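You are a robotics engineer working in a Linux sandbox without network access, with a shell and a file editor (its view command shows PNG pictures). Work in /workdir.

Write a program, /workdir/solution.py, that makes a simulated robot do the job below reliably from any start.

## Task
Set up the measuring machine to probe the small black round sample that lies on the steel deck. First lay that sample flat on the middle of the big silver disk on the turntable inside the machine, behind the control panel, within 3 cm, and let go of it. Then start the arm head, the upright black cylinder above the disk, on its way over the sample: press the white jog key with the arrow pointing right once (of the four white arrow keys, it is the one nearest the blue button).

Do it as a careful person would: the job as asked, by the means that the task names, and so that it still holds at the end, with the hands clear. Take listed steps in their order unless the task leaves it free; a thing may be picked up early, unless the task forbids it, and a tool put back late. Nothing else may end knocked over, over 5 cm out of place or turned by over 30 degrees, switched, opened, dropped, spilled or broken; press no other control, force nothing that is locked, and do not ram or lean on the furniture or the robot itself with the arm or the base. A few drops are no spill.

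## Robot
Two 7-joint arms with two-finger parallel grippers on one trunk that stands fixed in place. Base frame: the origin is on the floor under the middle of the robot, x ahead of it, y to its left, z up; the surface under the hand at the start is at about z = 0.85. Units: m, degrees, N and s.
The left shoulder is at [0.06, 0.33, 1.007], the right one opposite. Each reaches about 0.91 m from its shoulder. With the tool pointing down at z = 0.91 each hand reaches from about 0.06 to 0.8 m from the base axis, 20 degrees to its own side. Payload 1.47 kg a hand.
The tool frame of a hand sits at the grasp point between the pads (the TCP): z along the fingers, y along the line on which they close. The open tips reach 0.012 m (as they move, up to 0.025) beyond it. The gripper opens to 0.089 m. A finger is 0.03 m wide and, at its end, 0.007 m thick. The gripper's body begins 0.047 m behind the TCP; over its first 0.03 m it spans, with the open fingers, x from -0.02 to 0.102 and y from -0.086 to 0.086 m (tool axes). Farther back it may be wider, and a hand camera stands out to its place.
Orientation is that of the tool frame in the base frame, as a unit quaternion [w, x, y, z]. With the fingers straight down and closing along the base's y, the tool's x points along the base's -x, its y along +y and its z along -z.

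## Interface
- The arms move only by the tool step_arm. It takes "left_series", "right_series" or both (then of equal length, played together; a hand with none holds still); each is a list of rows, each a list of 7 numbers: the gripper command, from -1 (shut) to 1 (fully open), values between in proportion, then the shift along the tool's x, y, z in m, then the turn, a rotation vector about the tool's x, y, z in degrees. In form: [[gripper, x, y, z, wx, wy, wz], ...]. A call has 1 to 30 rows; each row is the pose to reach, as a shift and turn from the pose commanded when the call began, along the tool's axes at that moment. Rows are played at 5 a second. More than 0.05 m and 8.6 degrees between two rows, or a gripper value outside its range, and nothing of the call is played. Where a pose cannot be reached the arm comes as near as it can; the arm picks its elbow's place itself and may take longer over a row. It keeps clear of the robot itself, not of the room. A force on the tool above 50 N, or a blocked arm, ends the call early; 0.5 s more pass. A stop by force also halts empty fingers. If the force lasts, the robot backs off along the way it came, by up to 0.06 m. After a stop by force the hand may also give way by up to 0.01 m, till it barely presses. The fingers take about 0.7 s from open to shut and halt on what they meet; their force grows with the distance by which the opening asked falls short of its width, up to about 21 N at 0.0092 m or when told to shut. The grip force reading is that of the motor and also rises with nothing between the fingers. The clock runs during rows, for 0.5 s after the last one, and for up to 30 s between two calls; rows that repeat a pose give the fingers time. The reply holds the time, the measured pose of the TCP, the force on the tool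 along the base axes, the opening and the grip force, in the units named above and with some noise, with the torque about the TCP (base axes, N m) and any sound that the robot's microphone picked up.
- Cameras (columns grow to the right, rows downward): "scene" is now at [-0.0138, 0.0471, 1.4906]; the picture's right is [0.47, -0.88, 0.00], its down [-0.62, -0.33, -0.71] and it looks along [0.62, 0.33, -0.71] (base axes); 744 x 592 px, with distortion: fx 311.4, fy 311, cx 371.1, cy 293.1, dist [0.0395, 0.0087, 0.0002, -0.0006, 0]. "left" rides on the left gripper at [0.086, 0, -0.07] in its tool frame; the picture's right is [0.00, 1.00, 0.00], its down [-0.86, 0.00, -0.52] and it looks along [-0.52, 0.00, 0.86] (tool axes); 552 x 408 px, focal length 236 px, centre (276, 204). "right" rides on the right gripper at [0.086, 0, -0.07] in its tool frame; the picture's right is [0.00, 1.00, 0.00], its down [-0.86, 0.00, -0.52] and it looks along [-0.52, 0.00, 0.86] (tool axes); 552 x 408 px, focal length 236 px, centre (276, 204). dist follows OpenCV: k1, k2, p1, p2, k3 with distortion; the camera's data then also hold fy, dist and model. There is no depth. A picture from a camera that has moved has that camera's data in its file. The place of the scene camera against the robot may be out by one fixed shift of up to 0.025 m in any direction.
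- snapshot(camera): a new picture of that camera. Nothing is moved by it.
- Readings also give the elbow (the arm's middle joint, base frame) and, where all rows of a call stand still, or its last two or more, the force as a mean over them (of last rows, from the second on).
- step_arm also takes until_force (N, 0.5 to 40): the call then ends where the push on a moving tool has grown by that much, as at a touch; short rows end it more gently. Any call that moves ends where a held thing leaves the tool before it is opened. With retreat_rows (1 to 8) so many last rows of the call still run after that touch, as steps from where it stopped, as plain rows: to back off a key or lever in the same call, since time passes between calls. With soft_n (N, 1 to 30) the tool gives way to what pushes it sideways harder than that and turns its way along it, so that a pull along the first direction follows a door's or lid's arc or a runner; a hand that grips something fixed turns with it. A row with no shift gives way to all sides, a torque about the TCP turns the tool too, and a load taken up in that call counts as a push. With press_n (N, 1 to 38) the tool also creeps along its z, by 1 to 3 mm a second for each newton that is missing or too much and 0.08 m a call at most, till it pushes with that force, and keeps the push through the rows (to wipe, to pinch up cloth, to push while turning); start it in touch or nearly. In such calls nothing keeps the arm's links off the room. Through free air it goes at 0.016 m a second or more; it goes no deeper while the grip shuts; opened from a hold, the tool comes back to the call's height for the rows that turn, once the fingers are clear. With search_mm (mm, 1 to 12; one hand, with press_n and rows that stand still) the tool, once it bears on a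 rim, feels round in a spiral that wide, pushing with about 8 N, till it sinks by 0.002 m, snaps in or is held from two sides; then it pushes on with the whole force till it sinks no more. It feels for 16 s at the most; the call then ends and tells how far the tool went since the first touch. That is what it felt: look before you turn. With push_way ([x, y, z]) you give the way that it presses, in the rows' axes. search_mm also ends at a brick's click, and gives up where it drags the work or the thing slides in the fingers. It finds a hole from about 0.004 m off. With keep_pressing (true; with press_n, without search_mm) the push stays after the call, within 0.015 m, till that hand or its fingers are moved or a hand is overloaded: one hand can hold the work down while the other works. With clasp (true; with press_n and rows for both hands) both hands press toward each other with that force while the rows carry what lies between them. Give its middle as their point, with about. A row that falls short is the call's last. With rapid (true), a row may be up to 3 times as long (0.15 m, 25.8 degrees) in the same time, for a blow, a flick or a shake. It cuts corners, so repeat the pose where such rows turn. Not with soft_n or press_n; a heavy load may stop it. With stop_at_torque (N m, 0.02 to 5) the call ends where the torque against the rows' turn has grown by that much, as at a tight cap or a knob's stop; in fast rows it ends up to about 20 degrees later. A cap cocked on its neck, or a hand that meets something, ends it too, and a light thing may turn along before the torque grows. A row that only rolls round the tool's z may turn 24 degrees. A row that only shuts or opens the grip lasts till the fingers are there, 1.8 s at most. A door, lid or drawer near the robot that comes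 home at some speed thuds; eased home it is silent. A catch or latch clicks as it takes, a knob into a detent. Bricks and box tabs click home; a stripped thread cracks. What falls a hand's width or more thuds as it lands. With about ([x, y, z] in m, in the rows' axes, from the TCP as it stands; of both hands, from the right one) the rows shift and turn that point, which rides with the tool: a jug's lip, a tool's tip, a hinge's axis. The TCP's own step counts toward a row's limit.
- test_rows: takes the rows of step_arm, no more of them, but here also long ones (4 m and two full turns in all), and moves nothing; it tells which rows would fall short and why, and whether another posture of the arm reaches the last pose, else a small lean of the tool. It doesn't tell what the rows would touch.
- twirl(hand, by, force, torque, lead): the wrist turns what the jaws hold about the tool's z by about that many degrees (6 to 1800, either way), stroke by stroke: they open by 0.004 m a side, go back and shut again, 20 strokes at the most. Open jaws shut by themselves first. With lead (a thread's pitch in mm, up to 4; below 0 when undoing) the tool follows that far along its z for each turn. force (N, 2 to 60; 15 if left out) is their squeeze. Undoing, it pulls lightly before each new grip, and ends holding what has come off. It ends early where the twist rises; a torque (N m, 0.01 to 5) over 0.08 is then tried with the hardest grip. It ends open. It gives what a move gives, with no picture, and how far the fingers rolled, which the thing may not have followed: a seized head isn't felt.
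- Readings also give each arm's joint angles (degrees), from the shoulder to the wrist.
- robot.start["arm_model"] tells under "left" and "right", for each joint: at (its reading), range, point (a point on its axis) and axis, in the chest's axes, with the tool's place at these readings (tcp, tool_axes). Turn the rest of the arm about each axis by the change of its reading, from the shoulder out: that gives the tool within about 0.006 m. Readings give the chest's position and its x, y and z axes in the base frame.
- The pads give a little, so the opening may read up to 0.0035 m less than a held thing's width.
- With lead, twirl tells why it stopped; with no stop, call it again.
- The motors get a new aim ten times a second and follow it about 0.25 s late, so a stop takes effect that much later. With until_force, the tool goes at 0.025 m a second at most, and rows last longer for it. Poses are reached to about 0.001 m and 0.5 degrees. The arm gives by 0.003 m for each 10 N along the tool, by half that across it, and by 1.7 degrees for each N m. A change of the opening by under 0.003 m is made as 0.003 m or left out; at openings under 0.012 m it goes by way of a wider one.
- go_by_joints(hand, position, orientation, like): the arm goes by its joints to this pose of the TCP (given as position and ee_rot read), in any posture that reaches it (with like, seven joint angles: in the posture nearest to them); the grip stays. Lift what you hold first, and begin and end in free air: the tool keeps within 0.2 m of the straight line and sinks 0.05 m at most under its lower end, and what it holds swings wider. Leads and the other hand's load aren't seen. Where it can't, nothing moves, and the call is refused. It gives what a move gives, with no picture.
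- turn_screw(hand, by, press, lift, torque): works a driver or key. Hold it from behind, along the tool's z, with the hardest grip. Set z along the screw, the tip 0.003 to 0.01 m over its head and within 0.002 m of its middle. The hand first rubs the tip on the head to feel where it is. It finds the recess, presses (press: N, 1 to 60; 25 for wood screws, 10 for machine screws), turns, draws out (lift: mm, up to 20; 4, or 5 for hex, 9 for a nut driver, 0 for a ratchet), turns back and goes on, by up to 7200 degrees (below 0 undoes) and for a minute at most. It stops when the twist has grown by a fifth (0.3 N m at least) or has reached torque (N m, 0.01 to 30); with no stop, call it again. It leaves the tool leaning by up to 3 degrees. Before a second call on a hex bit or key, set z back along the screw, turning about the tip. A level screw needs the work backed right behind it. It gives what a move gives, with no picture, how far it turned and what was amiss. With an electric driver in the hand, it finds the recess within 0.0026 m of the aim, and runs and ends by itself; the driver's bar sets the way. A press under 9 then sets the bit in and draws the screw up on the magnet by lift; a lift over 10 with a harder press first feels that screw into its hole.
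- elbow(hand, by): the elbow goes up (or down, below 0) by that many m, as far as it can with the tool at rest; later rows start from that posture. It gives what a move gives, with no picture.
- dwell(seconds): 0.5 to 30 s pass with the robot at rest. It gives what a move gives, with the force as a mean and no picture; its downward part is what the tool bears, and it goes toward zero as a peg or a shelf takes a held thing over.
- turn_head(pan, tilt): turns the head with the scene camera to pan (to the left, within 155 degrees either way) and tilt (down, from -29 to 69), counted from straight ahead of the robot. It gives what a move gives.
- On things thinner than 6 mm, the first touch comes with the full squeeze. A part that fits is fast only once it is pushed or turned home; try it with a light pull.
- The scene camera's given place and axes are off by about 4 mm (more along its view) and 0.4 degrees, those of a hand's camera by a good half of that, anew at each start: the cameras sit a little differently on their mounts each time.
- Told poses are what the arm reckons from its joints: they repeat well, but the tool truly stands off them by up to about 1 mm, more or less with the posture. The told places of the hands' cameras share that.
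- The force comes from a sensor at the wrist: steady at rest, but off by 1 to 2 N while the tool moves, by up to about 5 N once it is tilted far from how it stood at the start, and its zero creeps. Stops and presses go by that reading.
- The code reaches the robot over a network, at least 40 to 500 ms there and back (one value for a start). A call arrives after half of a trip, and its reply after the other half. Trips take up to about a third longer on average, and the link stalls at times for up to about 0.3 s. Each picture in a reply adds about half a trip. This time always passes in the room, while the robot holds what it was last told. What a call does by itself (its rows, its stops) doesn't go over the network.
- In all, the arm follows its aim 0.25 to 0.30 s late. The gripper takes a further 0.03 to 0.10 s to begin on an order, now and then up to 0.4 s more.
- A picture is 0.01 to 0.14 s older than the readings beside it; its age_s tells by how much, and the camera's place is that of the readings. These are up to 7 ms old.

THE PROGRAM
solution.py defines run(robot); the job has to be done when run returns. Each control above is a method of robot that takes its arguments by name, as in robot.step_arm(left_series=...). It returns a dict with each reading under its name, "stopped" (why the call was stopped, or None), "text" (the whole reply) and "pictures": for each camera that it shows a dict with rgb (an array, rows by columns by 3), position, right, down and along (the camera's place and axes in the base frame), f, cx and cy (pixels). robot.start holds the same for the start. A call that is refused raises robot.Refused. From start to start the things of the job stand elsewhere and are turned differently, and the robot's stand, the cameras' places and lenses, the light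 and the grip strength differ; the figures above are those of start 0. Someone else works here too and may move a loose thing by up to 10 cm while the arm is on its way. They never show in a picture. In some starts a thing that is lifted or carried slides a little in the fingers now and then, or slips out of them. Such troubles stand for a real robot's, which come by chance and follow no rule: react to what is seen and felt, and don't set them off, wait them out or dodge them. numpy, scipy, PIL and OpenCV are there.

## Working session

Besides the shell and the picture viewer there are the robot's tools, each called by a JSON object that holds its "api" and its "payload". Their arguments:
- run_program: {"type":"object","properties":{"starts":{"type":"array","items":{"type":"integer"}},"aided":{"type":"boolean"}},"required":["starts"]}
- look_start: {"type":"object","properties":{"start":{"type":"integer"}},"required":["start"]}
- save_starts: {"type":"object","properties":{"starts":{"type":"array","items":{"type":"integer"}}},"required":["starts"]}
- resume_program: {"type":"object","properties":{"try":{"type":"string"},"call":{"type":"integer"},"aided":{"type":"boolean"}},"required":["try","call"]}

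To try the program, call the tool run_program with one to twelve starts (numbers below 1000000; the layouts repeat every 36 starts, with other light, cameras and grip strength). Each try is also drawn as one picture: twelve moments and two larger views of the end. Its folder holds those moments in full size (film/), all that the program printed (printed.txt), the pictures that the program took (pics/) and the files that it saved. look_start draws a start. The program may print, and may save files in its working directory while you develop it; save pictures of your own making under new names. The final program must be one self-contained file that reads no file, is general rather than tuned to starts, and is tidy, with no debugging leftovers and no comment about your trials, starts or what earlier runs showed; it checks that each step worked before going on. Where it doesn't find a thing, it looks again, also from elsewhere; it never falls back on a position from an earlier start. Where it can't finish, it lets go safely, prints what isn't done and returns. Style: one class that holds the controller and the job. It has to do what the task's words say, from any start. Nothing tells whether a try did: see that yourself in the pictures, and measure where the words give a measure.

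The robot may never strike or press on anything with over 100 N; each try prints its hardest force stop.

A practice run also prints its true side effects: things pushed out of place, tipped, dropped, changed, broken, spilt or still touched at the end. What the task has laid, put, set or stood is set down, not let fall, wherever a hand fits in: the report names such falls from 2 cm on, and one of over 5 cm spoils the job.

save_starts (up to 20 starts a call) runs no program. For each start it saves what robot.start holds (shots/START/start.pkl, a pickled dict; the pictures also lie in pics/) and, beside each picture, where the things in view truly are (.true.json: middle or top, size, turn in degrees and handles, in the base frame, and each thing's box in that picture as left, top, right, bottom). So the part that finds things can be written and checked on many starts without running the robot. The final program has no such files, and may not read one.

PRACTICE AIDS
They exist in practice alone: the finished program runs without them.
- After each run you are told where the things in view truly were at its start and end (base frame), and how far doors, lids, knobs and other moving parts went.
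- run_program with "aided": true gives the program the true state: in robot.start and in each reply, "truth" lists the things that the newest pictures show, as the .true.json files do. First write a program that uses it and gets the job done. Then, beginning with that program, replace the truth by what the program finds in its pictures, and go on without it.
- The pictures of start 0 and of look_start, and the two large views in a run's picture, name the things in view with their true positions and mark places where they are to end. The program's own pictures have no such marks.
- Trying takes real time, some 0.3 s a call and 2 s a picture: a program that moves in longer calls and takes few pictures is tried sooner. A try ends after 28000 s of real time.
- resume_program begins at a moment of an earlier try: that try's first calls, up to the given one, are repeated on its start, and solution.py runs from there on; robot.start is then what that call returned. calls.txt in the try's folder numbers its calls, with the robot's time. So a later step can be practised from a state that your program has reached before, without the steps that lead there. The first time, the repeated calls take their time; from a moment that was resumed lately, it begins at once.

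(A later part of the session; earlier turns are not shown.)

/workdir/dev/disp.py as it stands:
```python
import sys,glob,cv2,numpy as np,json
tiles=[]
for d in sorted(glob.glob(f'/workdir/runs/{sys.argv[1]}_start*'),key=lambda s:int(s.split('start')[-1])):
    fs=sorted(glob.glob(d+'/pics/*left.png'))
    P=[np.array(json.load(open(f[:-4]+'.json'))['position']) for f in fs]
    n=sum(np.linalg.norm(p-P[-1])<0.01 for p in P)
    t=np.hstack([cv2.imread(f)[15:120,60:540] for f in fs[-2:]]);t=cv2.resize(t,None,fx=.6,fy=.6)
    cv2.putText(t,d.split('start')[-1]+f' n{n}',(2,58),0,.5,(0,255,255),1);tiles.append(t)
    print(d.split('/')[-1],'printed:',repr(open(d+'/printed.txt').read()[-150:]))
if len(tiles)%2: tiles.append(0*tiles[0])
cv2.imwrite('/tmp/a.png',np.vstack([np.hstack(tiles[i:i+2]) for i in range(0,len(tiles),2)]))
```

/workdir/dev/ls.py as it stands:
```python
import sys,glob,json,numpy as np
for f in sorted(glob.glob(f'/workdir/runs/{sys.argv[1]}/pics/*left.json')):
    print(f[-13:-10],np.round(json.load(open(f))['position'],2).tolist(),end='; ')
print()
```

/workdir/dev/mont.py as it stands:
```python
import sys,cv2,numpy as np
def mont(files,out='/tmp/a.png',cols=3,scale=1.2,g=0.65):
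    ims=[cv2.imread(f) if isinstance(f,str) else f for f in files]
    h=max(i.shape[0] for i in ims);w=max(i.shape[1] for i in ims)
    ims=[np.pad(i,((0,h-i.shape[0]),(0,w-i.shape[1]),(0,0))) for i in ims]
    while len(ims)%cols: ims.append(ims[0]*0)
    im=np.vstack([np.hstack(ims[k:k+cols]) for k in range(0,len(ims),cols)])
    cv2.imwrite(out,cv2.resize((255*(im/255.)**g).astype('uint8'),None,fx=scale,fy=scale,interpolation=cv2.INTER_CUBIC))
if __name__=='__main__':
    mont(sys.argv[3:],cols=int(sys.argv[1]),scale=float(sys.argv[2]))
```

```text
truly, at the end (base frame, m): graphite sample middle [0.9, 0.184, 1.005], turned -157.0 degrees; middle of the circular disk top [0.9, 0.182, 0.998], turned -90.0 degrees; jog right key middle [0.472, 0.178, 0.885], slid to -0.0 (shut 0.0, open 0.002); jog down key middle [0.454, 0.214, 0.885], slid to -0.0 (shut 0.0, open 0.002); jog left key middle [0.472, 0.25, 0.885], slid to -0.0 (shut 0.0, open 0.002); jog up key middle [0.493, 0.214, 0.885], slid to -0.0 (shut 0.0, open 0.002); speed dial middle [0.487, 0.312, 0.89], turned to 60.0 degrees (shut 0.0, open 120.0); home key middle [0.468, 0.115, 0.885], slid to -0.0 (shut 0.0, open 0.002); zero key middle [0.468, 0.065, 0.885], slid to -0.0 (shut 0.0, open 0.002); spray bottle trigger middle [0.54, -0.353, 1.075], turned to -0.0 degrees (shut 0.0, open 20.0); axis dial middle [0.487, 0.408, 0.89], turned to 0.0 degrees (shut 0.0, open 120.0); measure key middle [0.468, 0.015, 0.885], slid to -0.0 (shut 0.0, open 0.002); mains switch middle [0.557, 0.405, 0.89], turned to 90.0 degrees (shut 0.0, open 90.0); scan key middle [0.468, -0.035, 0.885], slid to -0.0 (shut 0.0, open 0.002); emergency stop middle [0.547, -0.028, 0.905], slid to -0.0 (shut 0.0, open 0.006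); front disk clamp middle [0.738, 0.189, 1.002], turned to 0.0 degrees (shut 0.0, open 90.0)
truly, parts that move: jog right key slides from 0 (shut) to 2 (open) mm: -0 at the start, -0 to -0 on the way, -0 at the end; scan key slides from 0 (shut) to 2 (open) mm: -0 at the start, -0 to -0 on the way, -0 at the end; measure key slides from 0 (shut) to 2 (open) mm: -0 at the start, -0 to -0 on the way, -0 at the end; emergency stop slides from 0 (shut) to 6 (open) mm: -0 at the start, -0 to -0 on the way, -0 at the end; zero key slides from 0 (shut) to 2 (open) mm: -0 at the start, -0 to -0 on the way, -0 at the end; home key slides from 0 (shut) to 2 (open) mm: -0 at the start, -0 to -0 on the way, -0 at the end; spray bottle trigger turns from 0 (shut) to 20 (open) degrees: -0 at the start, -0 to -0 on the way, -0 at the end; jog down key slides from 0 (shut) to 2 (open) mm: -0 at the start, -0 to -0 on the way, -0 at the end

start 612014: the program ran to its end; ended at 81 s after 54 calls; force stops 0; side effects: none; picture: runs/024_start612014/film.png
truly, at the start (base frame, m): graphite sample middle [0.337, 0.099, 0.857], turned 149.0 degrees; middle of the circular disk top [0.9, 0.182, 0.998], turned -90.0 degrees; jog right key middle [0.472, 0.178, 0.885], slid to -0.0 (shut 0.0, open 0.002); scan key middle [0.468, -0.035, 0.885], slid to -0.0 (shut 0.0, open 0.002); measure key middle [0.468, 0.015, 0.885], slid to -0.0 (shut 0.0, open 0.002); emergency stop middle [0.547, -0.028, 0.905], slid to -0.0 (shut 0.0, open 0.006); zero key middle [0.468, 0.065, 0.885], slid to -0.0 (shut 0.0, open 0.002); spray bottle trigger middle [0.54, -0.353, 1.075], turned to -0.0 degrees (shut 0.0, open 20.0); jog down key middle [0.454, 0.214, 0.885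], slid to -0.0 (shut 0.0, open 0.002); jog left key middle [0.472, 0.25, 0.885], slid to -0.0 (shut 0.0, open 0.002); home key middle [0.468, 0.115, 0.885], slid to -0.0 (shut 0.0, open 0.002); jog up key middle [0.493, 0.214, 0.885], slid to -0.0 (shut 0.0, open 0.002); speed dial middle [0.487, 0.312, 0.89], turned to 60.0 degrees (shut 0.0, open 120.0); alumina sample middle [0.477, -0.189, 0.859], turned -90.0 degrees; steel sample middle [0.539, -0.158, 0.858], turned -90.0 degrees; sample tray middle [0.508, -0.22, 0.854], turned -90.0 degrees
truly, at the end (base frame, m): graphite sample middle [0.901, 0.182, 1.005], turned -168.0 degrees; middle of the circular disk top [0.9, 0.182, 0.998], turned -90.0 degrees; jog right key middle [0.472, 0.178, 0.885], slid to -0.0 (shut 0.0, open 0.002); jog down key middle [0.454, 0.214, 0.885], slid to -0.0 (shut 0.0, open 0.002); jog left key middle [0.472, 0.25, 0.885], slid to -0.0 (shut 0.0, open 0.002); jog up key middle [0.493, 0.214, 0.885], slid to -0.0 (shut 0.0, open 0.002); speed dial middle [0.487, 0.312, 0.89], turned to 60.0 degrees (shut 0.0, open 120.0); home key middle [0.468, 0.115, 0.885], slid to -0.0 (shut 0.0, open 0.002); zero key middle [0.468, 0.065, 0.885], slid to -0.0 (shut 0.0, open 0.002); spray bottle trigger middle [0.54, -0.353, 1.075], turned to -0.0 degrees (shut 0.0, open 20.0); axis dial middle [0.487, 0.408, 0.89], turned to 0.0 degrees (shut 0.0, open 120.0); measure key middle [0.468, 0.015, 0.885], slid to -0.0 (shut 0.0, open 0.002); mains switch middle [0.557, 0.405, 0.89], turned to 90.0 degrees (shut 0.0, open 90.0); scan key middle [0.468, -0.035, 0.885], slid to -0.0 (shut 0.0, open 0.002); emergency stop middle [0.547, -0.028, 0.905], slid to -0.0 (shut 0.0, open 0.006);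 front disk clamp middle [0.738, 0.189, 1.002], turned to 0.0 degrees (shut 0.0, open 90.0)
truly, parts that move: jog right key slides from 0 (shut) to 2 (open) mm: -0 at the start, -0 to -0 on the way, -0 at the end; scan key slides from 0 (shut) to 2 (open) mm: -0 at the start, -0 to -0 on the way, -0 at the end; measure key slides from 0 (shut) to 2 (open) mm: -0 at the start, -0 to -0 on the way, -0 at the end; emergency stop slides from 0 (shut) to 6 (open) mm: -0 at the start, -0 to -0 on the way, -0 at the end; zero key slides from 0 (shut) to 2 (open) mm: -0 at the start, -0 to -0 on the way, -0 at the end; spray bottle trigger turns from 0 (shut) to 20 (open) degrees: -0 at the start, -0 to -0 on the way, -0 at the end; jog down key slides from 0 (shut) to 2 (open) mm: -0 at the start, -0 to -0 on the way, -0 at the end; jog left key slides from 0 (shut) to 2 (open) mm: -0 at the start, -0 to -0 on the way, -0 at the end

start 684016: the program ran to its end; ended at 100 s after 69 calls; force stops 0; side effects: none; picture: runs/024_start684016/film.png
truly, at the start (base frame, m): graphite sample middle [0.369, 0.142, 0.857], turned -42.0 degrees; middle of the circular disk top [0.9, 0.182, 0.998], turned -90.0 degrees; jog right key middle [0.472, 0.178, 0.885], slid to -0.0 (shut 0.0, open 0.002); measure key middle [0.468, 0.015, 0.885], slid to -0.0 (shut 0.0, open 0.002); scan key middle [0.468, -0.035, 0.885], slid to -0.0 (shut 0.0, open 0.002); zero key middle [0.468, 0.065, 0.885], slid to -0.0 (shut 0.0, open 0.002); emergency stop middle [0.547, -0.028, 0.905], slid to -0.0 (shut 0.0, open 0.006); home key middle [0.468, 0.115, 0.885], slid to -0.0 (shut 0.0, open 0.002); jog down key middle [0.454, 0.214, 0.885], slid to -0.0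 (shut 0.0, open 0.002); jog left key middle [0.472, 0.25, 0.885], slid to -0.0 (shut 0.0, open 0.002); jog up key middle [0.493, 0.214, 0.885], slid to -0.0 (shut 0.0, open 0.002); speed dial middle [0.487, 0.312, 0.89], turned to 60.0 degrees (shut 0.0, open 120.0); alumina sample middle [0.477, -0.189, 0.859], turned -90.0 degrees; steel sample middle [0.539, -0.158, 0.858], turned -90.0 degrees; spray bottle trigger middle [0.54, -0.353, 1.075], turned to -0.0 degrees (shut 0.0, open 20.0); axis dial middle [0.487, 0.408, 0.89], turned to 0.0 degrees (shut 0.0, open 120.0)
truly, at the end (base frame, m): graphite sample middle [0.901, 0.182, 1.005], turned -8.0 degrees; middle of the circular disk top [0.9, 0.182, 0.998], turned -90.0 degrees; jog right key middle [0.472, 0.178, 0.885], slid to -0.0 (shut 0.0, open 0.002); jog down key middle [0.454, 0.214, 0.885], slid to -0.0 (shut 0.0, open 0.002); jog left key middle [0.472, 0.25, 0.885], slid to -0.0 (shut 0.0, open 0.002); jog up key middle [0.493, 0.214, 0.885], slid to -0.0 (shut 0.0, open 0.002); speed dial middle [0.487, 0.312, 0.89], turned to 60.0 degrees (shut 0.0, open 120.0); home key middle [0.468, 0.115, 0.885], slid to -0.0 (shut 0.0, open 0.002); zero key middle [0.468, 0.065, 0.885], slid to -0.0 (shut 0.0, open 0.002); spray bottle trigger middle [0.54, -0.353, 1.075], turned to -0.0 degrees (shut 0.0, open 20.0); axis dial middle [0.487, 0.408, 0.89], turned to 0.0 degrees (shut 0.0, open 120.0); measure key middle [0.468, 0.015, 0.885], slid to -0.0 (shut 0.0, open 0.002); mains switch middle [0.557, 0.405, 0.89], turned to 90.0 degrees (shut 0.0, open 90.0); scan key middle [0.468, -0.035, 0.885], slid to -0.0 (shut 0.0, open 0.002); emergency stop middle [0.547, -0.028, 0.905], slid to -0.0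 (shut 0.0, open 0.006); front disk clamp middle [0.738, 0.189, 1.002], turned to 0.0 degrees (shut 0.0, open 90.0)
truly, parts that move: jog right key slides from 0 (shut) to 2 (open) mm: -0 at the start, -0 to -0 on the way, -0 at the end; measure key slides from 0 (shut) to 2 (open) mm: -0 at the start, -0 to -0 on the way, -0 at the end; scan key slides from 0 (shut) to 2 (open) mm: -0 at the start, -0 to -0 on the way, -0 at the end; zero key slides from 0 (shut) to 2 (open) mm: -0 at the start, -0 to -0 on the way, -0 at the end; emergency stop slides from 0 (shut) to 6 (open) mm: -0 at the start, -0 to -0 on the way, -0 at the end; home key slides from 0 (shut) to 2 (open) mm: -0 at the start, -0 to -0 on the way, -0 at the end; jog down key slides from 0 (shut) to 2 (open) mm: -0 at the start, -0 to -0 on the way, -0 at the end; jog left key slides from 0 (shut) to 2 (open) mm: -0 at the start, -0 to -0 on the way, -0 at the end

start 756020: the program ran to its end; ended at 146 s after 86 calls; force stops 0; side effects: none; picture: runs/024_start756020/film.png
truly, at the start (base frame, m): graphite sample middle [0.347, 0.199, 0.857], turned -17.0 degrees; middle of the circular disk top [0.9, 0.232, 0.998], turned -90.0 degrees; jog right key middle [0.472, 0.228, 0.885], slid to -0.0 (shut 0.0, open 0.002); scan key middle [0.468, 0.015, 0.885], slid to -0.0 (shut 0.0, open 0.002); measure key middle [0.468, 0.065, 0.885], slid to -0.0 (shut 0.0, open 0.002); zero key middle [0.468, 0.115, 0.885], slid to -0.0 (shut 0.0, open 0.002); emergency stop middle [0.547, 0.022, 0.905], slid to -0.0 (shut 0.0, open 0.006); home key middle [0.468, 0.165, 0.885], slid to -0.0 (shut 0.0, open 0.002); jog down key middle [0.454, 0.264, 0.885], slid to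 -0.0 (shut 0.0, open 0.002); jog left key middle [0.472, 0.3, 0.885], slid to -0.0 (shut 0.0, open 0.002); alumina sample middle [0.477, -0.139, 0.859], turned -90.0 degrees; spray bottle trigger middle [0.54, -0.303, 1.075], turned to -0.0 degrees (shut 0.0, open 20.0); speed dial middle [0.487, 0.362, 0.89], turned to 60.0 degrees (shut 0.0, open 120.0); jog up key middle [0.493, 0.264, 0.885], slid to -0.0 (shut 0.0, open 0.002); steel sample middle [0.539, -0.108, 0.858], turned -90.0 degrees; sample tray middle [0.508, -0.17, 0.854], turned -90.0 degrees
truly, at the end (base frame, m): graphite sample middle [0.9, 0.232, 1.005], turned -133.0 degrees; middle of the circular disk top [0.9, 0.232, 0.998], turned -90.0 degrees; jog right key middle [0.472, 0.228, 0.885], slid to -0.0 (shut 0.0, open 0.002); jog down key middle [0.454, 0.264, 0.885], slid to -0.0 (shut 0.0, open 0.002); home key middle [0.468, 0.165, 0.885], slid to -0.0 (shut 0.0, open 0.002); jog left key middle [0.472, 0.3, 0.885], slid to -0.0 (shut 0.0, open 0.002); jog up key middle [0.493, 0.264, 0.885], slid to -0.0 (shut 0.0, open 0.002); zero key middle [0.468, 0.115, 0.885], slid to -0.0 (shut 0.0, open 0.002); speed dial middle [0.487, 0.362, 0.89], turned to 60.0 degrees (shut 0.0, open 120.0); measure key middle [0.468, 0.065, 0.885], slid to -0.0 (shut 0.0, open 0.002); spray bottle trigger middle [0.54, -0.303, 1.075], turned to -0.0 degrees (shut 0.0, open 20.0); scan key middle [0.468, 0.015, 0.885], slid to -0.0 (shut 0.0, open 0.002); emergency stop middle [0.547, 0.022, 0.905], slid to -0.0 (shut 0.0, open 0.006); axis dial middle [0.487, 0.458, 0.89], turned to 0.0 degrees (shut 0.0, open 120.0); mains switch middle [0.557, 0.455, 0.89], turned to 90.0 degrees (shut 0.0, open 90.0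); front disk clamp middle [0.738, 0.239, 1.002], turned to 0.0 degrees (shut 0.0, open 90.0)
truly, parts that move: jog right key slides from 0 (shut) to 2 (open) mm: -0 at the start, -0 to -0 on the way, -0 at the end; scan key slides from 0 (shut) to 2 (open) mm: -0 at the start, -0 to -0 on the way, -0 at the end; measure key slides from 0 (shut) to 2 (open) mm: -0 at the start, -0 to -0 on the way, -0 at the end; zero key slides from 0 (shut) to 2 (open) mm: -0 at the start, -0 to -0 on the way, -0 at the end; emergency stop slides from 0 (shut) to 6 (open) mm: -0 at the start, -0 to -0 on the way, -0 at the end; home key slides from 0 (shut) to 2 (open) mm: -0 at the start, -0 to -0 on the way, -0 at the end; jog down key slides from 0 (shut) to 2 (open) mm: -0 at the start, -0 to -0 on the way, -0 at the end; jog left key slides from 0 (shut) to 2 (open) mm: -0 at the start, -0 to -0 on the way, -0 at the end

start 828022: the program ran to its end; ended at 103 s after 64 calls; force stops 0; side effects: none; picture: runs/024_start828022/film.png
truly, at the start (base frame, m): graphite sample middle [0.349, 0.203, 0.857], turned 96.0 degrees; middle of the circular disk top [0.9, 0.232, 0.998], turned -90.0 degrees; jog right key middle [0.472, 0.228, 0.885], slid to -0.0 (shut 0.0, open 0.002); jog down key middle [0.454, 0.264, 0.885], slid to -0.0 (shut 0.0, open 0.002); jog left key middle [0.472, 0.3, 0.885], slid to -0.0 (shut 0.0, open 0.002); speed dial middle [0.487, 0.362, 0.89], turned to 60.0 degrees (shut 0.0, open 120.0); jog up key middle [0.493, 0.264, 0.885], slid to -0.0 (shut 0.0, open 0.002); home key middle [0.468, 0.165, 0.885], slid to -0.0 (shut 0.0, open 0.002); scan key middle [0.468, 0.015, 0.885], slid to -0.0 (shut 0.0,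 open 0.002); spray bottle trigger middle [0.54, -0.303, 1.075], turned to -0.0 degrees (shut 0.0, open 20.0); axis dial middle [0.487, 0.458, 0.89], turned to 0.0 degrees (shut 0.0, open 120.0); emergency stop middle [0.547, 0.022, 0.905], slid to -0.0 (shut 0.0, open 0.006); measure key middle [0.468, 0.065, 0.885], slid to -0.0 (shut 0.0, open 0.002); zero key middle [0.468, 0.115, 0.885], slid to -0.0 (shut 0.0, open 0.002); mains switch middle [0.557, 0.455, 0.89], turned to 90.0 degrees (shut 0.0, open 90.0); alumina sample middle [0.477, -0.139, 0.859], turned -90.0 degrees
truly, at the end (base frame, m): graphite sample middle [0.902, 0.233, 1.005], turned 131.0 degrees; middle of the circular disk top [0.9, 0.232, 0.998], turned -90.0 degrees; jog right key middle [0.472, 0.228, 0.885], slid to -0.0 (shut 0.0, open 0.002); jog down key middle [0.454, 0.264, 0.885], slid to -0.0 (shut 0.0, open 0.002); home key middle [0.468, 0.165, 0.885], slid to -0.0 (shut 0.0, open 0.002); jog left key middle [0.472, 0.3, 0.885], slid to -0.0 (shut 0.0, open 0.002); jog up key middle [0.493, 0.264, 0.885], slid to -0.0 (shut 0.0, open 0.002); zero key middle [0.468, 0.115, 0.885], slid to -0.0 (shut 0.0, open 0.002); speed dial middle [0.487, 0.362, 0.89], turned to 60.0 degrees (shut 0.0, open 120.0); measure key middle [0.468, 0.065, 0.885], slid to -0.0 (shut 0.0, open 0.002); spray bottle trigger middle [0.54, -0.303, 1.075], turned to -0.0 degrees (shut 0.0, open 20.0); scan key middle [0.468, 0.015, 0.885], slid to -0.0 (shut 0.0, open 0.002); emergency stop middle [0.547, 0.022, 0.905], slid to -0.0 (shut 0.0, open 0.006); axis dial middle [0.487, 0.458, 0.89], turned to 0.0 degrees (shut 0.0, open 120.0); mains switch middle [0.557, 0.455, 0.89], turned to 90.0 degrees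 (shut 0.0, open 90.0); front disk clamp middle [0.738, 0.239, 1.002], turned to 0.0 degrees (shut 0.0, open 90.0)
truly, parts that move: jog right key slides from 0 (shut) to 2 (open) mm: -0 at the start, -0 to -0 on the way, -0 at the end; jog down key slides from 0 (shut) to 2 (open) mm: -0 at the start, -0 to -0 on the way, -0 at the end; jog left key slides from 0 (shut) to 2 (open) mm: -0 at the start, -0 to -0 on the way, -0 at the end; speed dial turns from 0 (shut) to 120 (open) degrees: 60 at the start, 60 to 60 on the way, 60 at the end; jog up key slides from 0 (shut) to 2 (open) mm: -0 at the start, -0 to -0 on the way, -0 at the end; home key slides from 0 (shut) to 2 (open) mm: -0 at the start, -0 to -0 on the way, -0 at the end; scan key slides from 0 (shut) to 2 (open) mm: -0 at the start, -0 to -0 on the way, -0 at the end; spray bottle trigger turns from 0 (shut) to 20 (open) degrees: -0 at the start, -0 to -0 on the way, -0 at the end

start 936024: the program ran to its end; ended at 103 s after 54 calls; force stops 0; side effects: none; picture: runs/024_start936024/film.png
truly, at the start (base frame, m): graphite sample middle [0.363, 0.114, 0.857], turned -142.0 degrees; middle of the circular disk top [0.9, 0.232, 0.998], turned -90.0 degrees; jog right key middle [0.472, 0.228, 0.885], slid to -0.0 (shut 0.0, open 0.002); speed dial middle [0.487, 0.362, 0.89], turned to 60.0 degrees (shut 0.0, open 120.0); jog left key middle [0.472, 0.3, 0.885], slid to -0.0 (shut 0.0, open 0.002); jog down key middle [0.454, 0.264, 0.885], slid to -0.0 (shut 0.0, open 0.002); axis dial middle [0.487, 0.458, 0.89], turned to 0.0 degrees (shut 0.0, open 120.0); jog up key middle [0.493, 0.264, 0.885], slid to -0.0 (shut 0.0, open 0.002); scan key middle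 [0.468, 0.015, 0.885], slid to -0.0 (shut 0.0, open 0.002); measure key middle [0.468, 0.065, 0.885], slid to -0.0 (shut 0.0, open 0.002); mains switch middle [0.557, 0.455, 0.89], turned to 90.0 degrees (shut 0.0, open 90.0); home key middle [0.468, 0.165, 0.885], slid to -0.0 (shut 0.0, open 0.002); zero key middle [0.468, 0.115, 0.885], slid to -0.0 (shut 0.0, open 0.002); emergency stop middle [0.547, 0.022, 0.905], slid to -0.0 (shut 0.0, open 0.006); spray bottle trigger middle [0.54, -0.303, 1.075], turned to -0.0 degrees (shut 0.0, open 20.0); alumina sample middle [0.477, -0.139, 0.859], turned -90.0 degrees
truly, at the end (base frame, m): graphite sample middle [0.9, 0.232, 1.005], turned -101.0 degrees; middle of the circular disk top [0.9, 0.232, 0.998], turned -90.0 degrees; jog right key middle [0.472, 0.228, 0.885], slid to -0.0 (shut 0.0, open 0.002); jog down key middle [0.454, 0.264, 0.885], slid to -0.0 (shut 0.0, open 0.002); home key middle [0.468, 0.165, 0.885], slid to -0.0 (shut 0.0, open 0.002); jog left key middle [0.472, 0.3, 0.885], slid to -0.0 (shut 0.0, open 0.002); jog up key middle [0.493, 0.264, 0.885], slid to -0.0 (shut 0.0, open 0.002); zero key middle [0.468, 0.115, 0.885], slid to -0.0 (shut 0.0, open 0.002); speed dial middle [0.487, 0.362, 0.89], turned to 60.0 degrees (shut 0.0, open 120.0); measure key middle [0.468, 0.065, 0.885], slid to -0.0 (shut 0.0, open 0.002); spray bottle trigger middle [0.54, -0.303, 1.075], turned to -0.0 degrees (shut 0.0, open 20.0); scan key middle [0.468, 0.015, 0.885], slid to -0.0 (shut 0.0, open 0.002); emergency stop middle [0.547, 0.022, 0.905], slid to -0.0 (shut 0.0, open 0.006); axis dial middle [0.487, 0.458, 0.89], turned to 0.0 degrees (shut 0.0, open 120.0); mains switch middle [0.557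, 0.455, 0.89], turned to 90.0 degrees (shut 0.0, open 90.0); front disk clamp middle [0.738, 0.239, 1.002], turned to 0.0 degrees (shut 0.0, open 90.0)
truly, parts that move: jog right key slides from 0 (shut) to 2 (open) mm: -0 at the start, -0 to -0 on the way, -0 at the end; speed dial turns from 0 (shut) to 120 (open) degrees: 60 at the start, 60 to 60 on the way, 60 at the end; jog left key slides from 0 (shut) to 2 (open) mm: -0 at the start, -0 to -0 on the way, -0 at the end; jog down key slides from 0 (shut) to 2 (open) mm: -0 at the start, -0 to -0 on the way, -0 at the end; axis dial turns from 0 (shut) to 120 (open) degrees: 0 at the start, 0 to 0 on the way, 0 at the end; jog up key slides from 0 (shut) to 2 (open) mm: -0 at the start, -0 to -0 on the way, -0 at the end; scan key slides from 0 (shut) to 2 (open) mm: -0 at the start, -0 to -0 on the way, -0 at the end; measure key slides from 0 (shut) to 2 (open) mm: -0 at the start, -0 to -0 on the way, -0 at the end
```

```bash
cd /workdir && sed -n 290,460p solution.py
```

```text
        scores = []
        for view, (radius, top, foot, sign) in itertools.product(views, rims):
            sight = view["position"] - centres.mean(axis=0) - radius * radial
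            facing = axis if sight.mean(axis=0) @ axis > 0 else -axis
            wall_shows = np.sum(sight * radial, axis=1, keepdims=True) > 0
            edge = centres[:, None] + radius * radial + np.where(wall_shows, foot, top) * facing
            outward = np.cross(np.cross(facing, radial), sight)
            outward /= np.linalg.norm(outward, axis=1, keepdims=True)
            step = 1.3 / view["f"] * np.linalg.norm(sight, axis=1, keepdims=True) * outward
            contrast = self.read(view, edge + step) - self.read(view, edge - step)
            scores.append(np.nan_to_num(np.tanh(sign * contrast / 0.15)).mean(axis=1))
        return np.mean(scores, axis=0)

    def fit_rims(self, views, rims, centre, axis, keep_height):
        """Climb from a rough centre to the best one nearby. Gives that and its score."""
        heights = [0] if keep_height else [-1, 0, 1]
        moves = np.array(list(itertools.product(range(-2, 3), range(-2, 3), heights)), float)
        for size in (0.003, 0.002, 0.001, 0.001, 0.001, 0.0005, 0.0005):
            centres = centre + size * moves * [1, 1, 2]
            scores = self.rim_scores(views, rims, centres, axis)
            centre = centres[scores.argmax()]
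        return centre, scores.max()

    def find_round(self, views, rims, around, half, heights, cell, plausible=lambda centre: True, axis=UP):
        """The best match for a round thing, level or on edge, within a square: its reference point and score."""
        peaks = []
        for height in heights:
            centre = around * LEVEL + height * UP
            votes = np.mean([self.rim_votes(view, rims, centre, half, cell) for view in views], axis=0)
            summit = (votes >= cv2.dilate(votes, np.ones((9, 9)))) & (votes > 0.1)
            peaks += zip(votes[summit], self.grid(centre, half, cell)[summit])
        peaks.sort(key=lambda peak: -peak[0])
        rough = itertools.islice(filter(plausible, (centre for _, centre in peaks)), 12)
        fits = [self.fit_rims(views, rims, centre, axis, len(heights) == 1) for centre in rough]
        return max((fit for fit in fits if plausible(fit[0])), key=lambda fit: fit[1], default=(None, 0.0))

    # ------------------------------------------------------------------ finding things

    def see_buttons(self, view):
        """The blue, green and yellow buttons in their row, as seen on the keys' level; or None."""
        points = self.grid(view["position"] * LEVEL + (self.deck + KEY_HEIGHT) * UP, 0.4, 0.0015)
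        plan = cv2.GaussianBlur(np.nan_to_num(self.read(view, points, "colour")), (0, 0), 1.0)
        hue, saturation, value = cv2.split(cv2.cvtColor(plan, cv2.COLOR_RGB2HSV))
        coloured = (saturation > 0.28) & (value > 0.35)
        spots = [self.blobs(coloured & (hue > low) & (hue < high), points, 1.5e-4, 9e-4)
                 for low, high, _ in BUTTONS.values()]
        places = np.array([place for _, _, place in BUTTONS.values()])
        for row in map(np.array, itertools.product(*spots)):
            span = row[-1] - row[0]
            straight = row[0] + np.outer(places / places[-1], span)
            if abs(np.linalg.norm(span) / places[-1] - 1) < 0.25 and np.abs(row - straight).max() < 0.005:
                return row
        return None

    def find_panel(self):
        """Measure the panel's place and turn from two sides. Gives the views, which also show the deck."""
        views, rows = [], []
        for forward, leftward in ((0.0, 0.0), (0.0, -0.14), (0.08, -0.07), (0.06, 0.16), (0.04, -0.28)):
            view = self.look_from(self.home + [forward, leftward, 0.0], 15)
            row = self.see_buttons(view)
            if row is not None:
                views.append(view)
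                rows.append(row)
            if len(views) >= 2:
                blue, _, yellow = (self.triangulate(views[-2:], points) for points in zip(*rows[-2:]))
                span = (yellow - blue) * LEVEL
                if abs(np.linalg.norm(span) - BUTTONS["yellow"][2]) < 0.008:
                    self.blue, self.rightward = blue + (KEY_HEIGHT - PANEL_HEIGHT) / 2 * UP, span / np.linalg.norm(span)
                    self.ahead = np.cross(UP, self.rightward)
                    self.deck = self.blue[2] - KEY_HEIGHT
                    return views[-2:]
        raise RuntimeError("the control panel was not found")

    def machine_views(self):
        """Pictures of the turntable from over the panel's back, one at a time."""
        for offset in ((0.20, -0.09, 0.28), (0.10, 0.02, 0.31), (0.12, -0.17, 0.30), (0.18, 0.04, 0.34)):
            position = self.by_panel(*offset)
            yield self.look_from(position, 57, self.heading(position - self.shoulder) / 2)

    def slot_views(self):
        """Pictures of the slot behind the panel, one at a time."""
        for rightward in (-0.18, -0.09, 0.0):
            yield self.look_from(self.by_panel(0.03, rightward, 0.11), 35)

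    def deck_views(self):
        """Pictures of the deck and the panel's top, one at a time."""
        for ahead, rightward in ((-0.1, 0.12), (-0.1, 0), (-0.12, -0.12), (-0.12, -0.26), (-0.2, 0.1), (-0.16, 0.26)):
            yield self.look_from(self.by_panel(ahead, rightward, 0.22), 15)

    @staticmethod
    def pairs(views):
        """Each picture together with the one before it."""
        last = next(views)
        for view in views:
            yield [last, view]
            last = view

    def find_disk(self):
        """Measure the middle of the disk's top, and choose the least lean that reaches it."""
        heights = self.deck + np.arange(0.06, 0.24, 0.006)
        for views in self.pairs(self.machine_views()):
            disk, score = self.find_round(views, TURNTABLE_RIMS, self.by_panel(0.4, 0, 0), 0.25, heights, 0.003)
            if score > 0.35:
                break
        else:
            raise RuntimeError("the disk was not found")
        for self.lean in (45, 50, 55):
            axes = self.reaching(disk)
            poses = self.steps([(disk - self.tip(axes) + 0.055 * UP, axes)], speed=0.2)
            if "fall short" not in self.robot.test_rows(left_series=self.rows(poses))["text"]:
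                self.disk = disk
                return
        raise RuntimeError("the disk is out of reach")

    def match_sample(self, views, around, half, heights):
        """Look for a plain, dark grey round of the sample's size. Gives the middle of its top or None, and a score."""
        face = self.grid(np.zeros(3), 0.014, 0.001)
        inside = np.linalg.norm(face, axis=-1) < 0.014
        plane = face[inside] + UP
        flatten = np.linalg.pinv(plane)
        limits = [np.percentile(view["shade"], 75) - 0.3 for view in views]

        def plausible(centre):
            for view, limit in zip(views, limits):
                shade = cv2.GaussianBlur(self.read(view, centre + face), (0, 0), 1.5)[inside]
                pattern = shade - plane @ (flatten @ shade)
                red, _, blue = self.read(view, centre + face, "colour")[inside].mean(axis=0)
                if not (pattern.std() < 0.1 and shade.mean() < limit and red < blue + 0.06):
                    return False
            return self.could_lie(centre)

        centre, score = self.find_round(views, SAMPLE_RIMS, around, half, heights, 0.002, plausible)
        # On the panel a part of the outline is lost against the dark keys and the display.
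        return (centre, score) if score > 0.65 or (score > 0.5 and self.on_panel(centre)) else (None, 0.0)

    def match_sample_anywhere(self, views):
        """Match the sample at any height, in two pictures. Near a known surface it is taken to lie on that."""
        around = np.mean([view["position"] + 0.3 * view["along"] for view in views], axis=0)
        sample, score = self.match_sample(views, around, 0.3, np.arange(self.deck + 0.008, self.disk[2] + 0.03, 0.006))
        if sample is not None:
            for surface in (self.deck, self.deck + STAGE_HEIGHT, self.disk[2]):
                if abs(sample[2] - SAMPLE_HEIGHT - surface) < 0.009:
                    sample[2] = surface + SAMPLE_HEIGHT
            if self.on_panel(sample):
                sample[2] = max(sample[2], self.deck + PANEL_HEIGHT + SAMPLE_HEIGHT)
        return sample, score

    def see_sample(self, view, around, half, surface):
        """The sample in one picture, lying on a surface of this height; or None."""
        return self.match_sample([view], around, half, [surface + SAMPLE_HEIGHT])[0]

    def see_sample_on_edge(self, views):
        """The middle and the axis of a sample that stands on the deck like a wheel; or None."""
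        fits = [(*self.find_round(views, STANDING_RIMS, views[0]["position"], 0.3, [self.deck + SAMPLE_RADIUS], 0.002,
                                  lambda centre: 0.005 < self.gap_to_panel(centre) < DECK_DEPTH, axis), axis)
                for axis in self.circle(32)[:16]]
        centre, score, axis = max(fits, key=lambda fit: fit[1])
        return (centre, axis) if score > CLEAR_MATCH else None

    def see_sample_below(self):
        """The sample on the deck or on the disk, whichever lies under the hand; or None."""
        surface = self.disk[2] if self.over_turntable(self.foot()) else self.deck
        return self.see_sample(self.look(), self.foot(), 0.12, surface)

    def search_sample(self):
        """Look all along the sample's way, the hand's side first, for the best match. Tips it flat if it stands."""
        rounds = [self.deck_views(), self.slot_views(), self.machine_views()]
        if self.gap_to_panel(self.foot()) < -0.12:
            rounds.reverse()
        self.rise(self.disk[2] + 0.06)
        self.grip(FULL_OPENING)
```

```bash
cd /workdir && python3 dev/disp.py 024; cp /tmp/a.png /tmp/d24.png; for s in 144002 216004 324008 684016 756020 828022; do echo == $s; python3 dev/ls.py 024_start$s; done; cmp solution.py runs/024_start756020/solution.py && cmp solution.py runs/023_start1043/solution.py && echo identical
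```

```text
024_start72036 printed: ''
024_start144002 printed: ''
024_start216004 printed: ''
024_start288006 printed: ''
024_start324008 printed: ''
024_start432010 printed: ''
024_start540012 printed: ''
024_start612014 printed: ''
024_start684016 printed: ''
024_start756020 printed: ''
024_start828022 printed: ''
024_start936024 printed: ''
== 144002
000 [0.26, 0.3, 1.23]; 005 [0.42, 0.22, 1.21]; 007 [0.42, 0.22, 1.21]; 009 [0.43, 0.08, 1.21]; 012 [0.66, 0.21, 1.28]; 014 [0.56, 0.09, 1.31]; 020 [0.42, 0.15, 1.0]; 033 [0.44, -0.02, 0.98]; 036 [0.36, -0.03, 1.04]; 040 [0.36, -0.03, 0.99]; 048 [0.36, -0.03, 1.04]; 050 [0.36, -0.03, 1.04]; 054 [0.36, -0.03, 0.99]; 064 [0.91, 0.18, 1.17]; 066 [0.66, 0.2, 1.28]; 070 [0.5, 0.19, 1.08]; 077 [0.5, 0.19, 1.08]; 
== 216004
000 [0.22, 0.25, 1.27]; 005 [0.42, 0.22, 1.21]; 007 [0.42, 0.22, 1.21]; 009 [0.42, 0.08, 1.21]; 012 [0.66, 0.2, 1.28]; 014 [0.55, 0.1, 1.31]; 021 [0.44, 0.14, 1.0]; 033 [0.44, 0.03, 1.0]; 037 [0.44, 0.07, 1.0]; 050 [0.44, -0.02, 0.98]; 053 [0.35, -0.02, 1.04]; 057 [0.35, -0.02, 0.99]; 066 [0.89, 0.18, 1.18]; 069 [0.66, 0.2, 1.28]; 073 [0.5, 0.19, 1.08]; 081 [0.5, 0.19, 1.08]; 
== 324008
000 [0.21, 0.26, 1.29]; 005 [0.43, 0.22, 1.21]; 007 [0.42, 0.22, 1.21]; 010 [0.43, 0.08, 1.21]; 012 [0.66, 0.21, 1.28]; 015 [0.56, 0.1, 1.31]; 021 [0.45, 0.08, 1.0]; 030 [0.46, 0.08, 0.98]; 035 [0.43, -0.01, 1.2]; 037 [0.43, 0.11, 1.2]; 042 [0.42, 0.02, 1.0]; 054 [0.44, -0.02, 0.98]; 056 [0.36, -0.02, 1.04]; 061 [0.36, -0.03, 0.99]; 071 [0.91, 0.18, 1.17]; 073 [0.66, 0.21, 1.28]; 077 [0.5, 0.2, 1.08]; 085 [0.5, 0.19, 1.08]; 
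== 684016
000 [0.23, 0.23, 1.27]; 005 [0.43, 0.22, 1.21]; 007 [0.42, 0.22, 1.21]; 009 [0.43, 0.08, 1.21]; 012 [0.66, 0.21, 1.28]; 014 [0.56, 0.1, 1.31]; 020 [0.45, 0.14, 1.0]; 025 [0.46, 0.14, 0.99]; 030 [0.43, -0.0, 1.2]; 032 [0.43, 0.12, 1.2]; 037 [0.45, 0.2, 1.0]; 051 [0.44, -0.02, 0.98]; 053 [0.36, -0.03, 1.04]; 057 [0.36, -0.03, 0.99]; 068 [0.91, 0.18, 1.17]; 070 [0.66, 0.21, 1.28]; 074 [0.5, 0.2, 1.08]; 081 [0.5, 0.2, 1.08]; 
== 756020
000 [0.18, 0.29, 1.28]; 005 [0.42, 0.22, 1.21]; 007 [0.42, 0.22, 1.21]; 009 [0.43, 0.08, 1.21]; 012 [0.66, 0.26, 1.28]; 015 [0.56, 0.15, 1.31]; 021 [0.44, 0.2, 1.0]; 035 [0.44, -0.03, 0.98]; 037 [0.36, -0.03, 1.04]; 042 [0.36, -0.03, 0.99]; 050 [0.47, 0.07, 1.08]; 055 [0.43, 0.04, 1.2]; 058 [0.43, 0.16, 1.2]; 063 [0.45, 0.02, 1.01]; 074 [0.44, -0.03, 0.98]; 077 [0.36, -0.03, 1.04]; 081 [0.36, -0.03, 0.99]; 090 [0.91, 0.23, 1.17]; 093 [0.66, 0.26, 1.28]; 097 [0.5, 0.24, 1.08]; 104 [0.5, 0.24, 1.08]; 
== 828022
000 [0.27, 0.3, 1.22]; 005 [0.42, 0.22, 1.21]; 007 [0.42, 0.22, 1.21]; 009 [0.42, 0.08, 1.21]; 012 [0.66, 0.25, 1.28]; 015 [0.55, 0.15, 1.31]; 021 [0.43, 0.21, 1.0]; 025 [0.39, 0.22, 1.0]; 030 [0.35, 0.24, 1.0]; 045 [0.44, -0.02, 0.98]; 047 [0.36, -0.03, 1.04]; 051 [0.36, -0.03, 0.99]; 063 [0.91, 0.23, 1.17]; 065 [0.66, 0.26, 1.28]; 069 [0.5, 0.25, 1.08]; 077 [0.5, 0.25, 1.08]; 
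identical
```

View /tmp/d24.png

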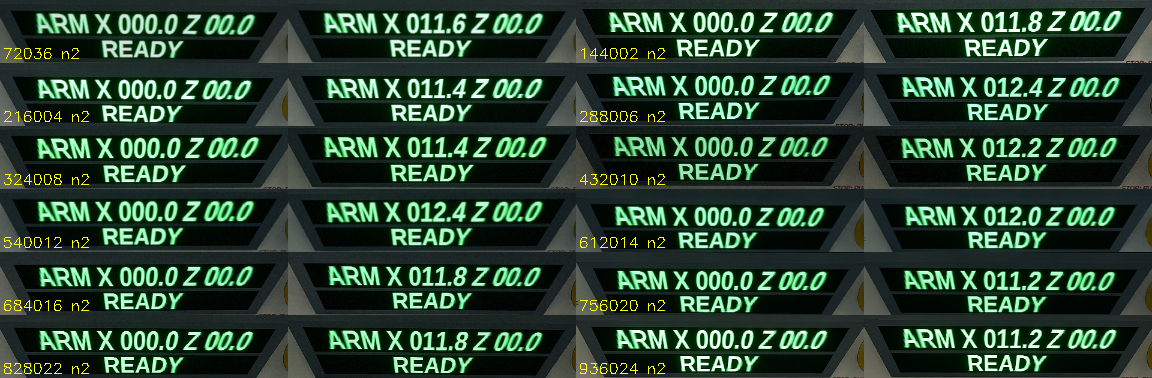

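View /workdir/runs/024_start756020/film.png

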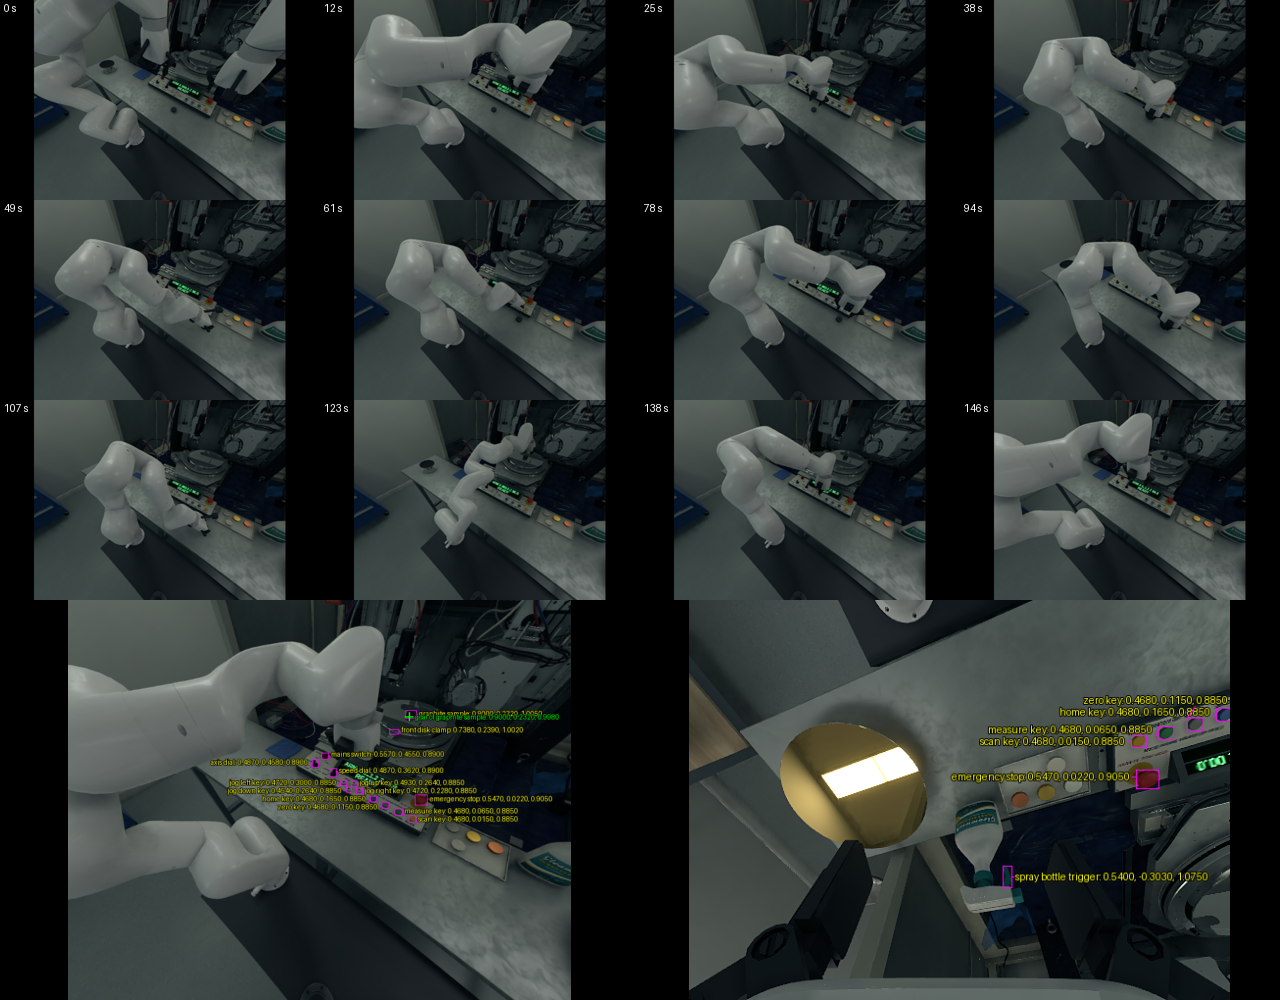

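```bash
cd /workdir/runs && python3 ../dev/mont.py 4 0.62 024_start144002/pics/{036,040,048,054}_left.png 024_start216004/pics/{021,033,037,050}_left.png 024_start756020/pics/{042,050,055,063}_left.png; cp /tmp/a.png /tmp/c1.png; python3 ../dev/mont.py 4 0.62 024_start324008/pics/{021,030,035,042}_left.png 024_start684016/pics/{020,025,030,037}_left.png 024_start828022/pics/{021,025,030,045}_left.png; cp /tmp/a.png /tmp/c2.png; sed -n 12,32p 024_start216004/calls.txt; echo; sed -n 12,30p 024_start684016/calls.txt; echo;  sed -n 12,30p 024_start324008/calls.txt
```

```text
12 16.4 s snapshot
13 18.3 s test_rows
14 18.6 s test_rows
15 21.0 s step_arm
16 23.6 s step_arm
17 24.7 s step_arm
18 25.0 s snapshot
19 27.0 s step_arm
20 30.8 s step_arm
21 31.7 s step_arm
22 33.3 s step_arm
23 34.4 s step_arm
24 35.9 s step_arm
25 37.4 s step_arm
26 38.8 s step_arm
27 39.0 s snapshot
28 40.3 s step_arm
29 41.5 s step_arm
30 42.6 s step_arm
31 42.9 s snapshot
32 44.9 s step_arm

12 15.5 s snapshot
13 17.2 s test_rows
14 19.4 s step_arm
15 21.8 s step_arm
16 22.9 s step_arm
17 23.0 s snapshot
18 24.9 s step_arm
19 27.3 s step_arm
20 28.6 s step_arm
21 28.7 s snapshot
22 30.6 s step_arm
23 32.1 s step_arm
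24 33.7 s step_arm
25 33.9 s snapshot
26 35.4 s step_arm
27 35.5 s snapshot
28 37.5 s step_arm
29 39.3 s step_arm
30 40.3 s step_arm

12 18.6 s snapshot
13 20.6 s test_rows
14 23.0 s step_arm
15 25.9 s step_arm
16 27.2 s step_arm
17 27.6 s snapshot
18 30.1 s step_arm
19 33.9 s step_arm
20 35.0 s step_arm
21 36.8 s step_arm
22 38.7 s step_arm
23 40.2 s step_arm
24 40.5 s snapshot
25 43.0 s step_arm
26 44.5 s step_arm
27 46.9 s step_arm
28 47.3 s snapshot
29 50.0 s step_arm
30 50.3 s snapshot
```

View /tmp/c1.png

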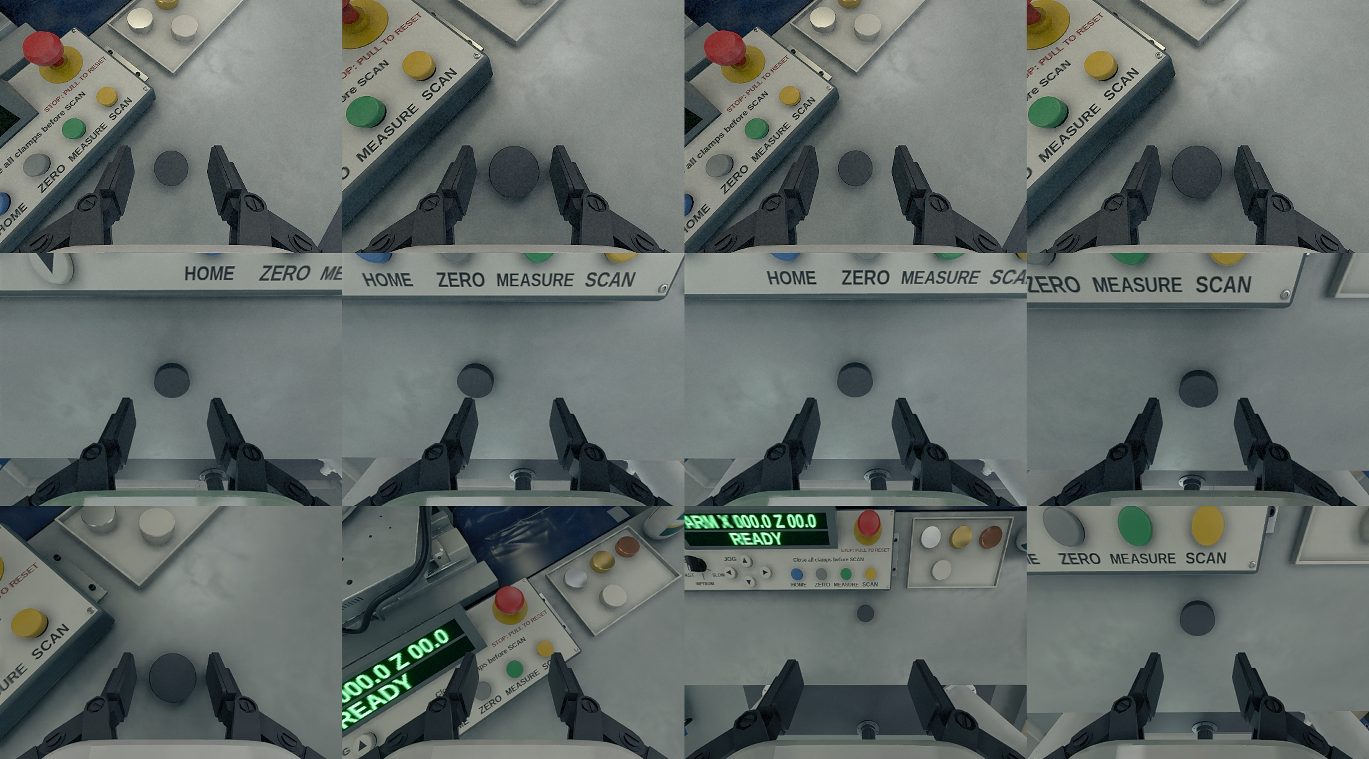

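View /tmp/c2.png

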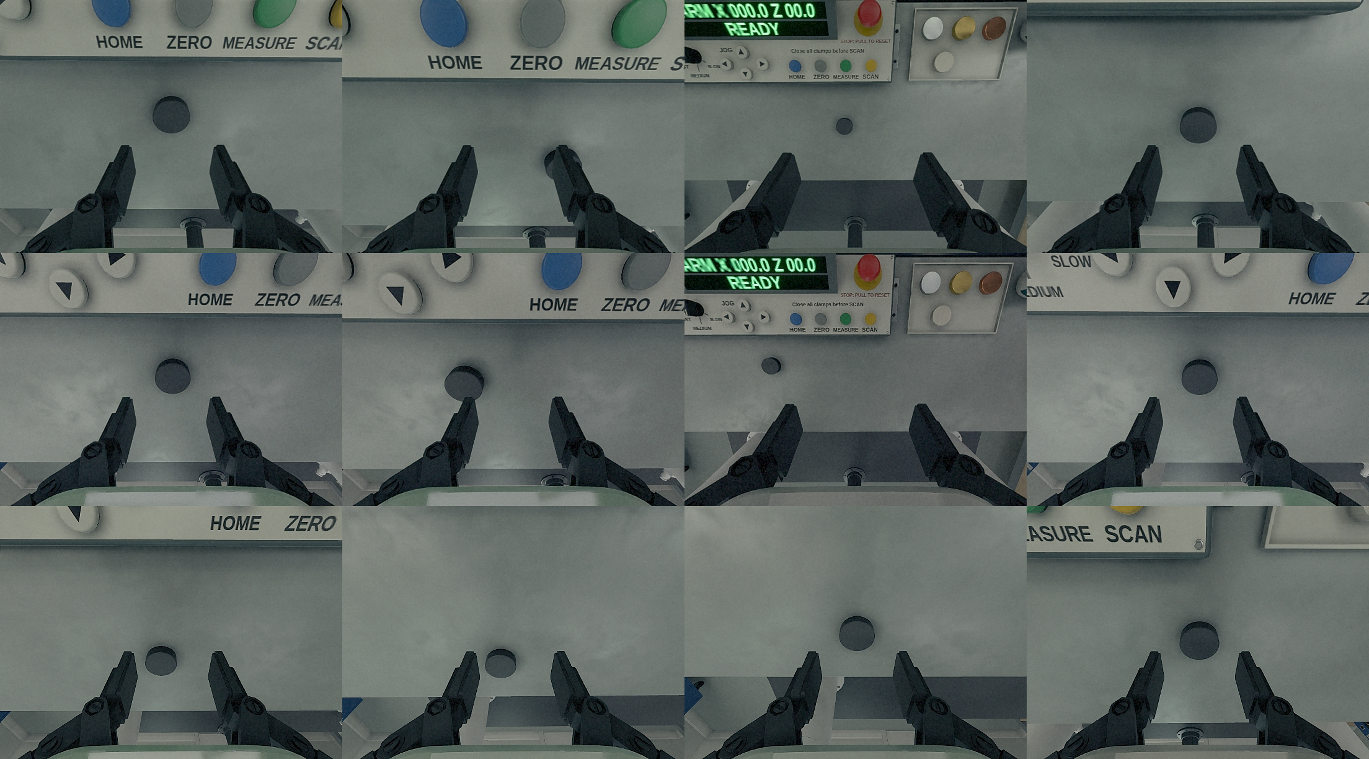

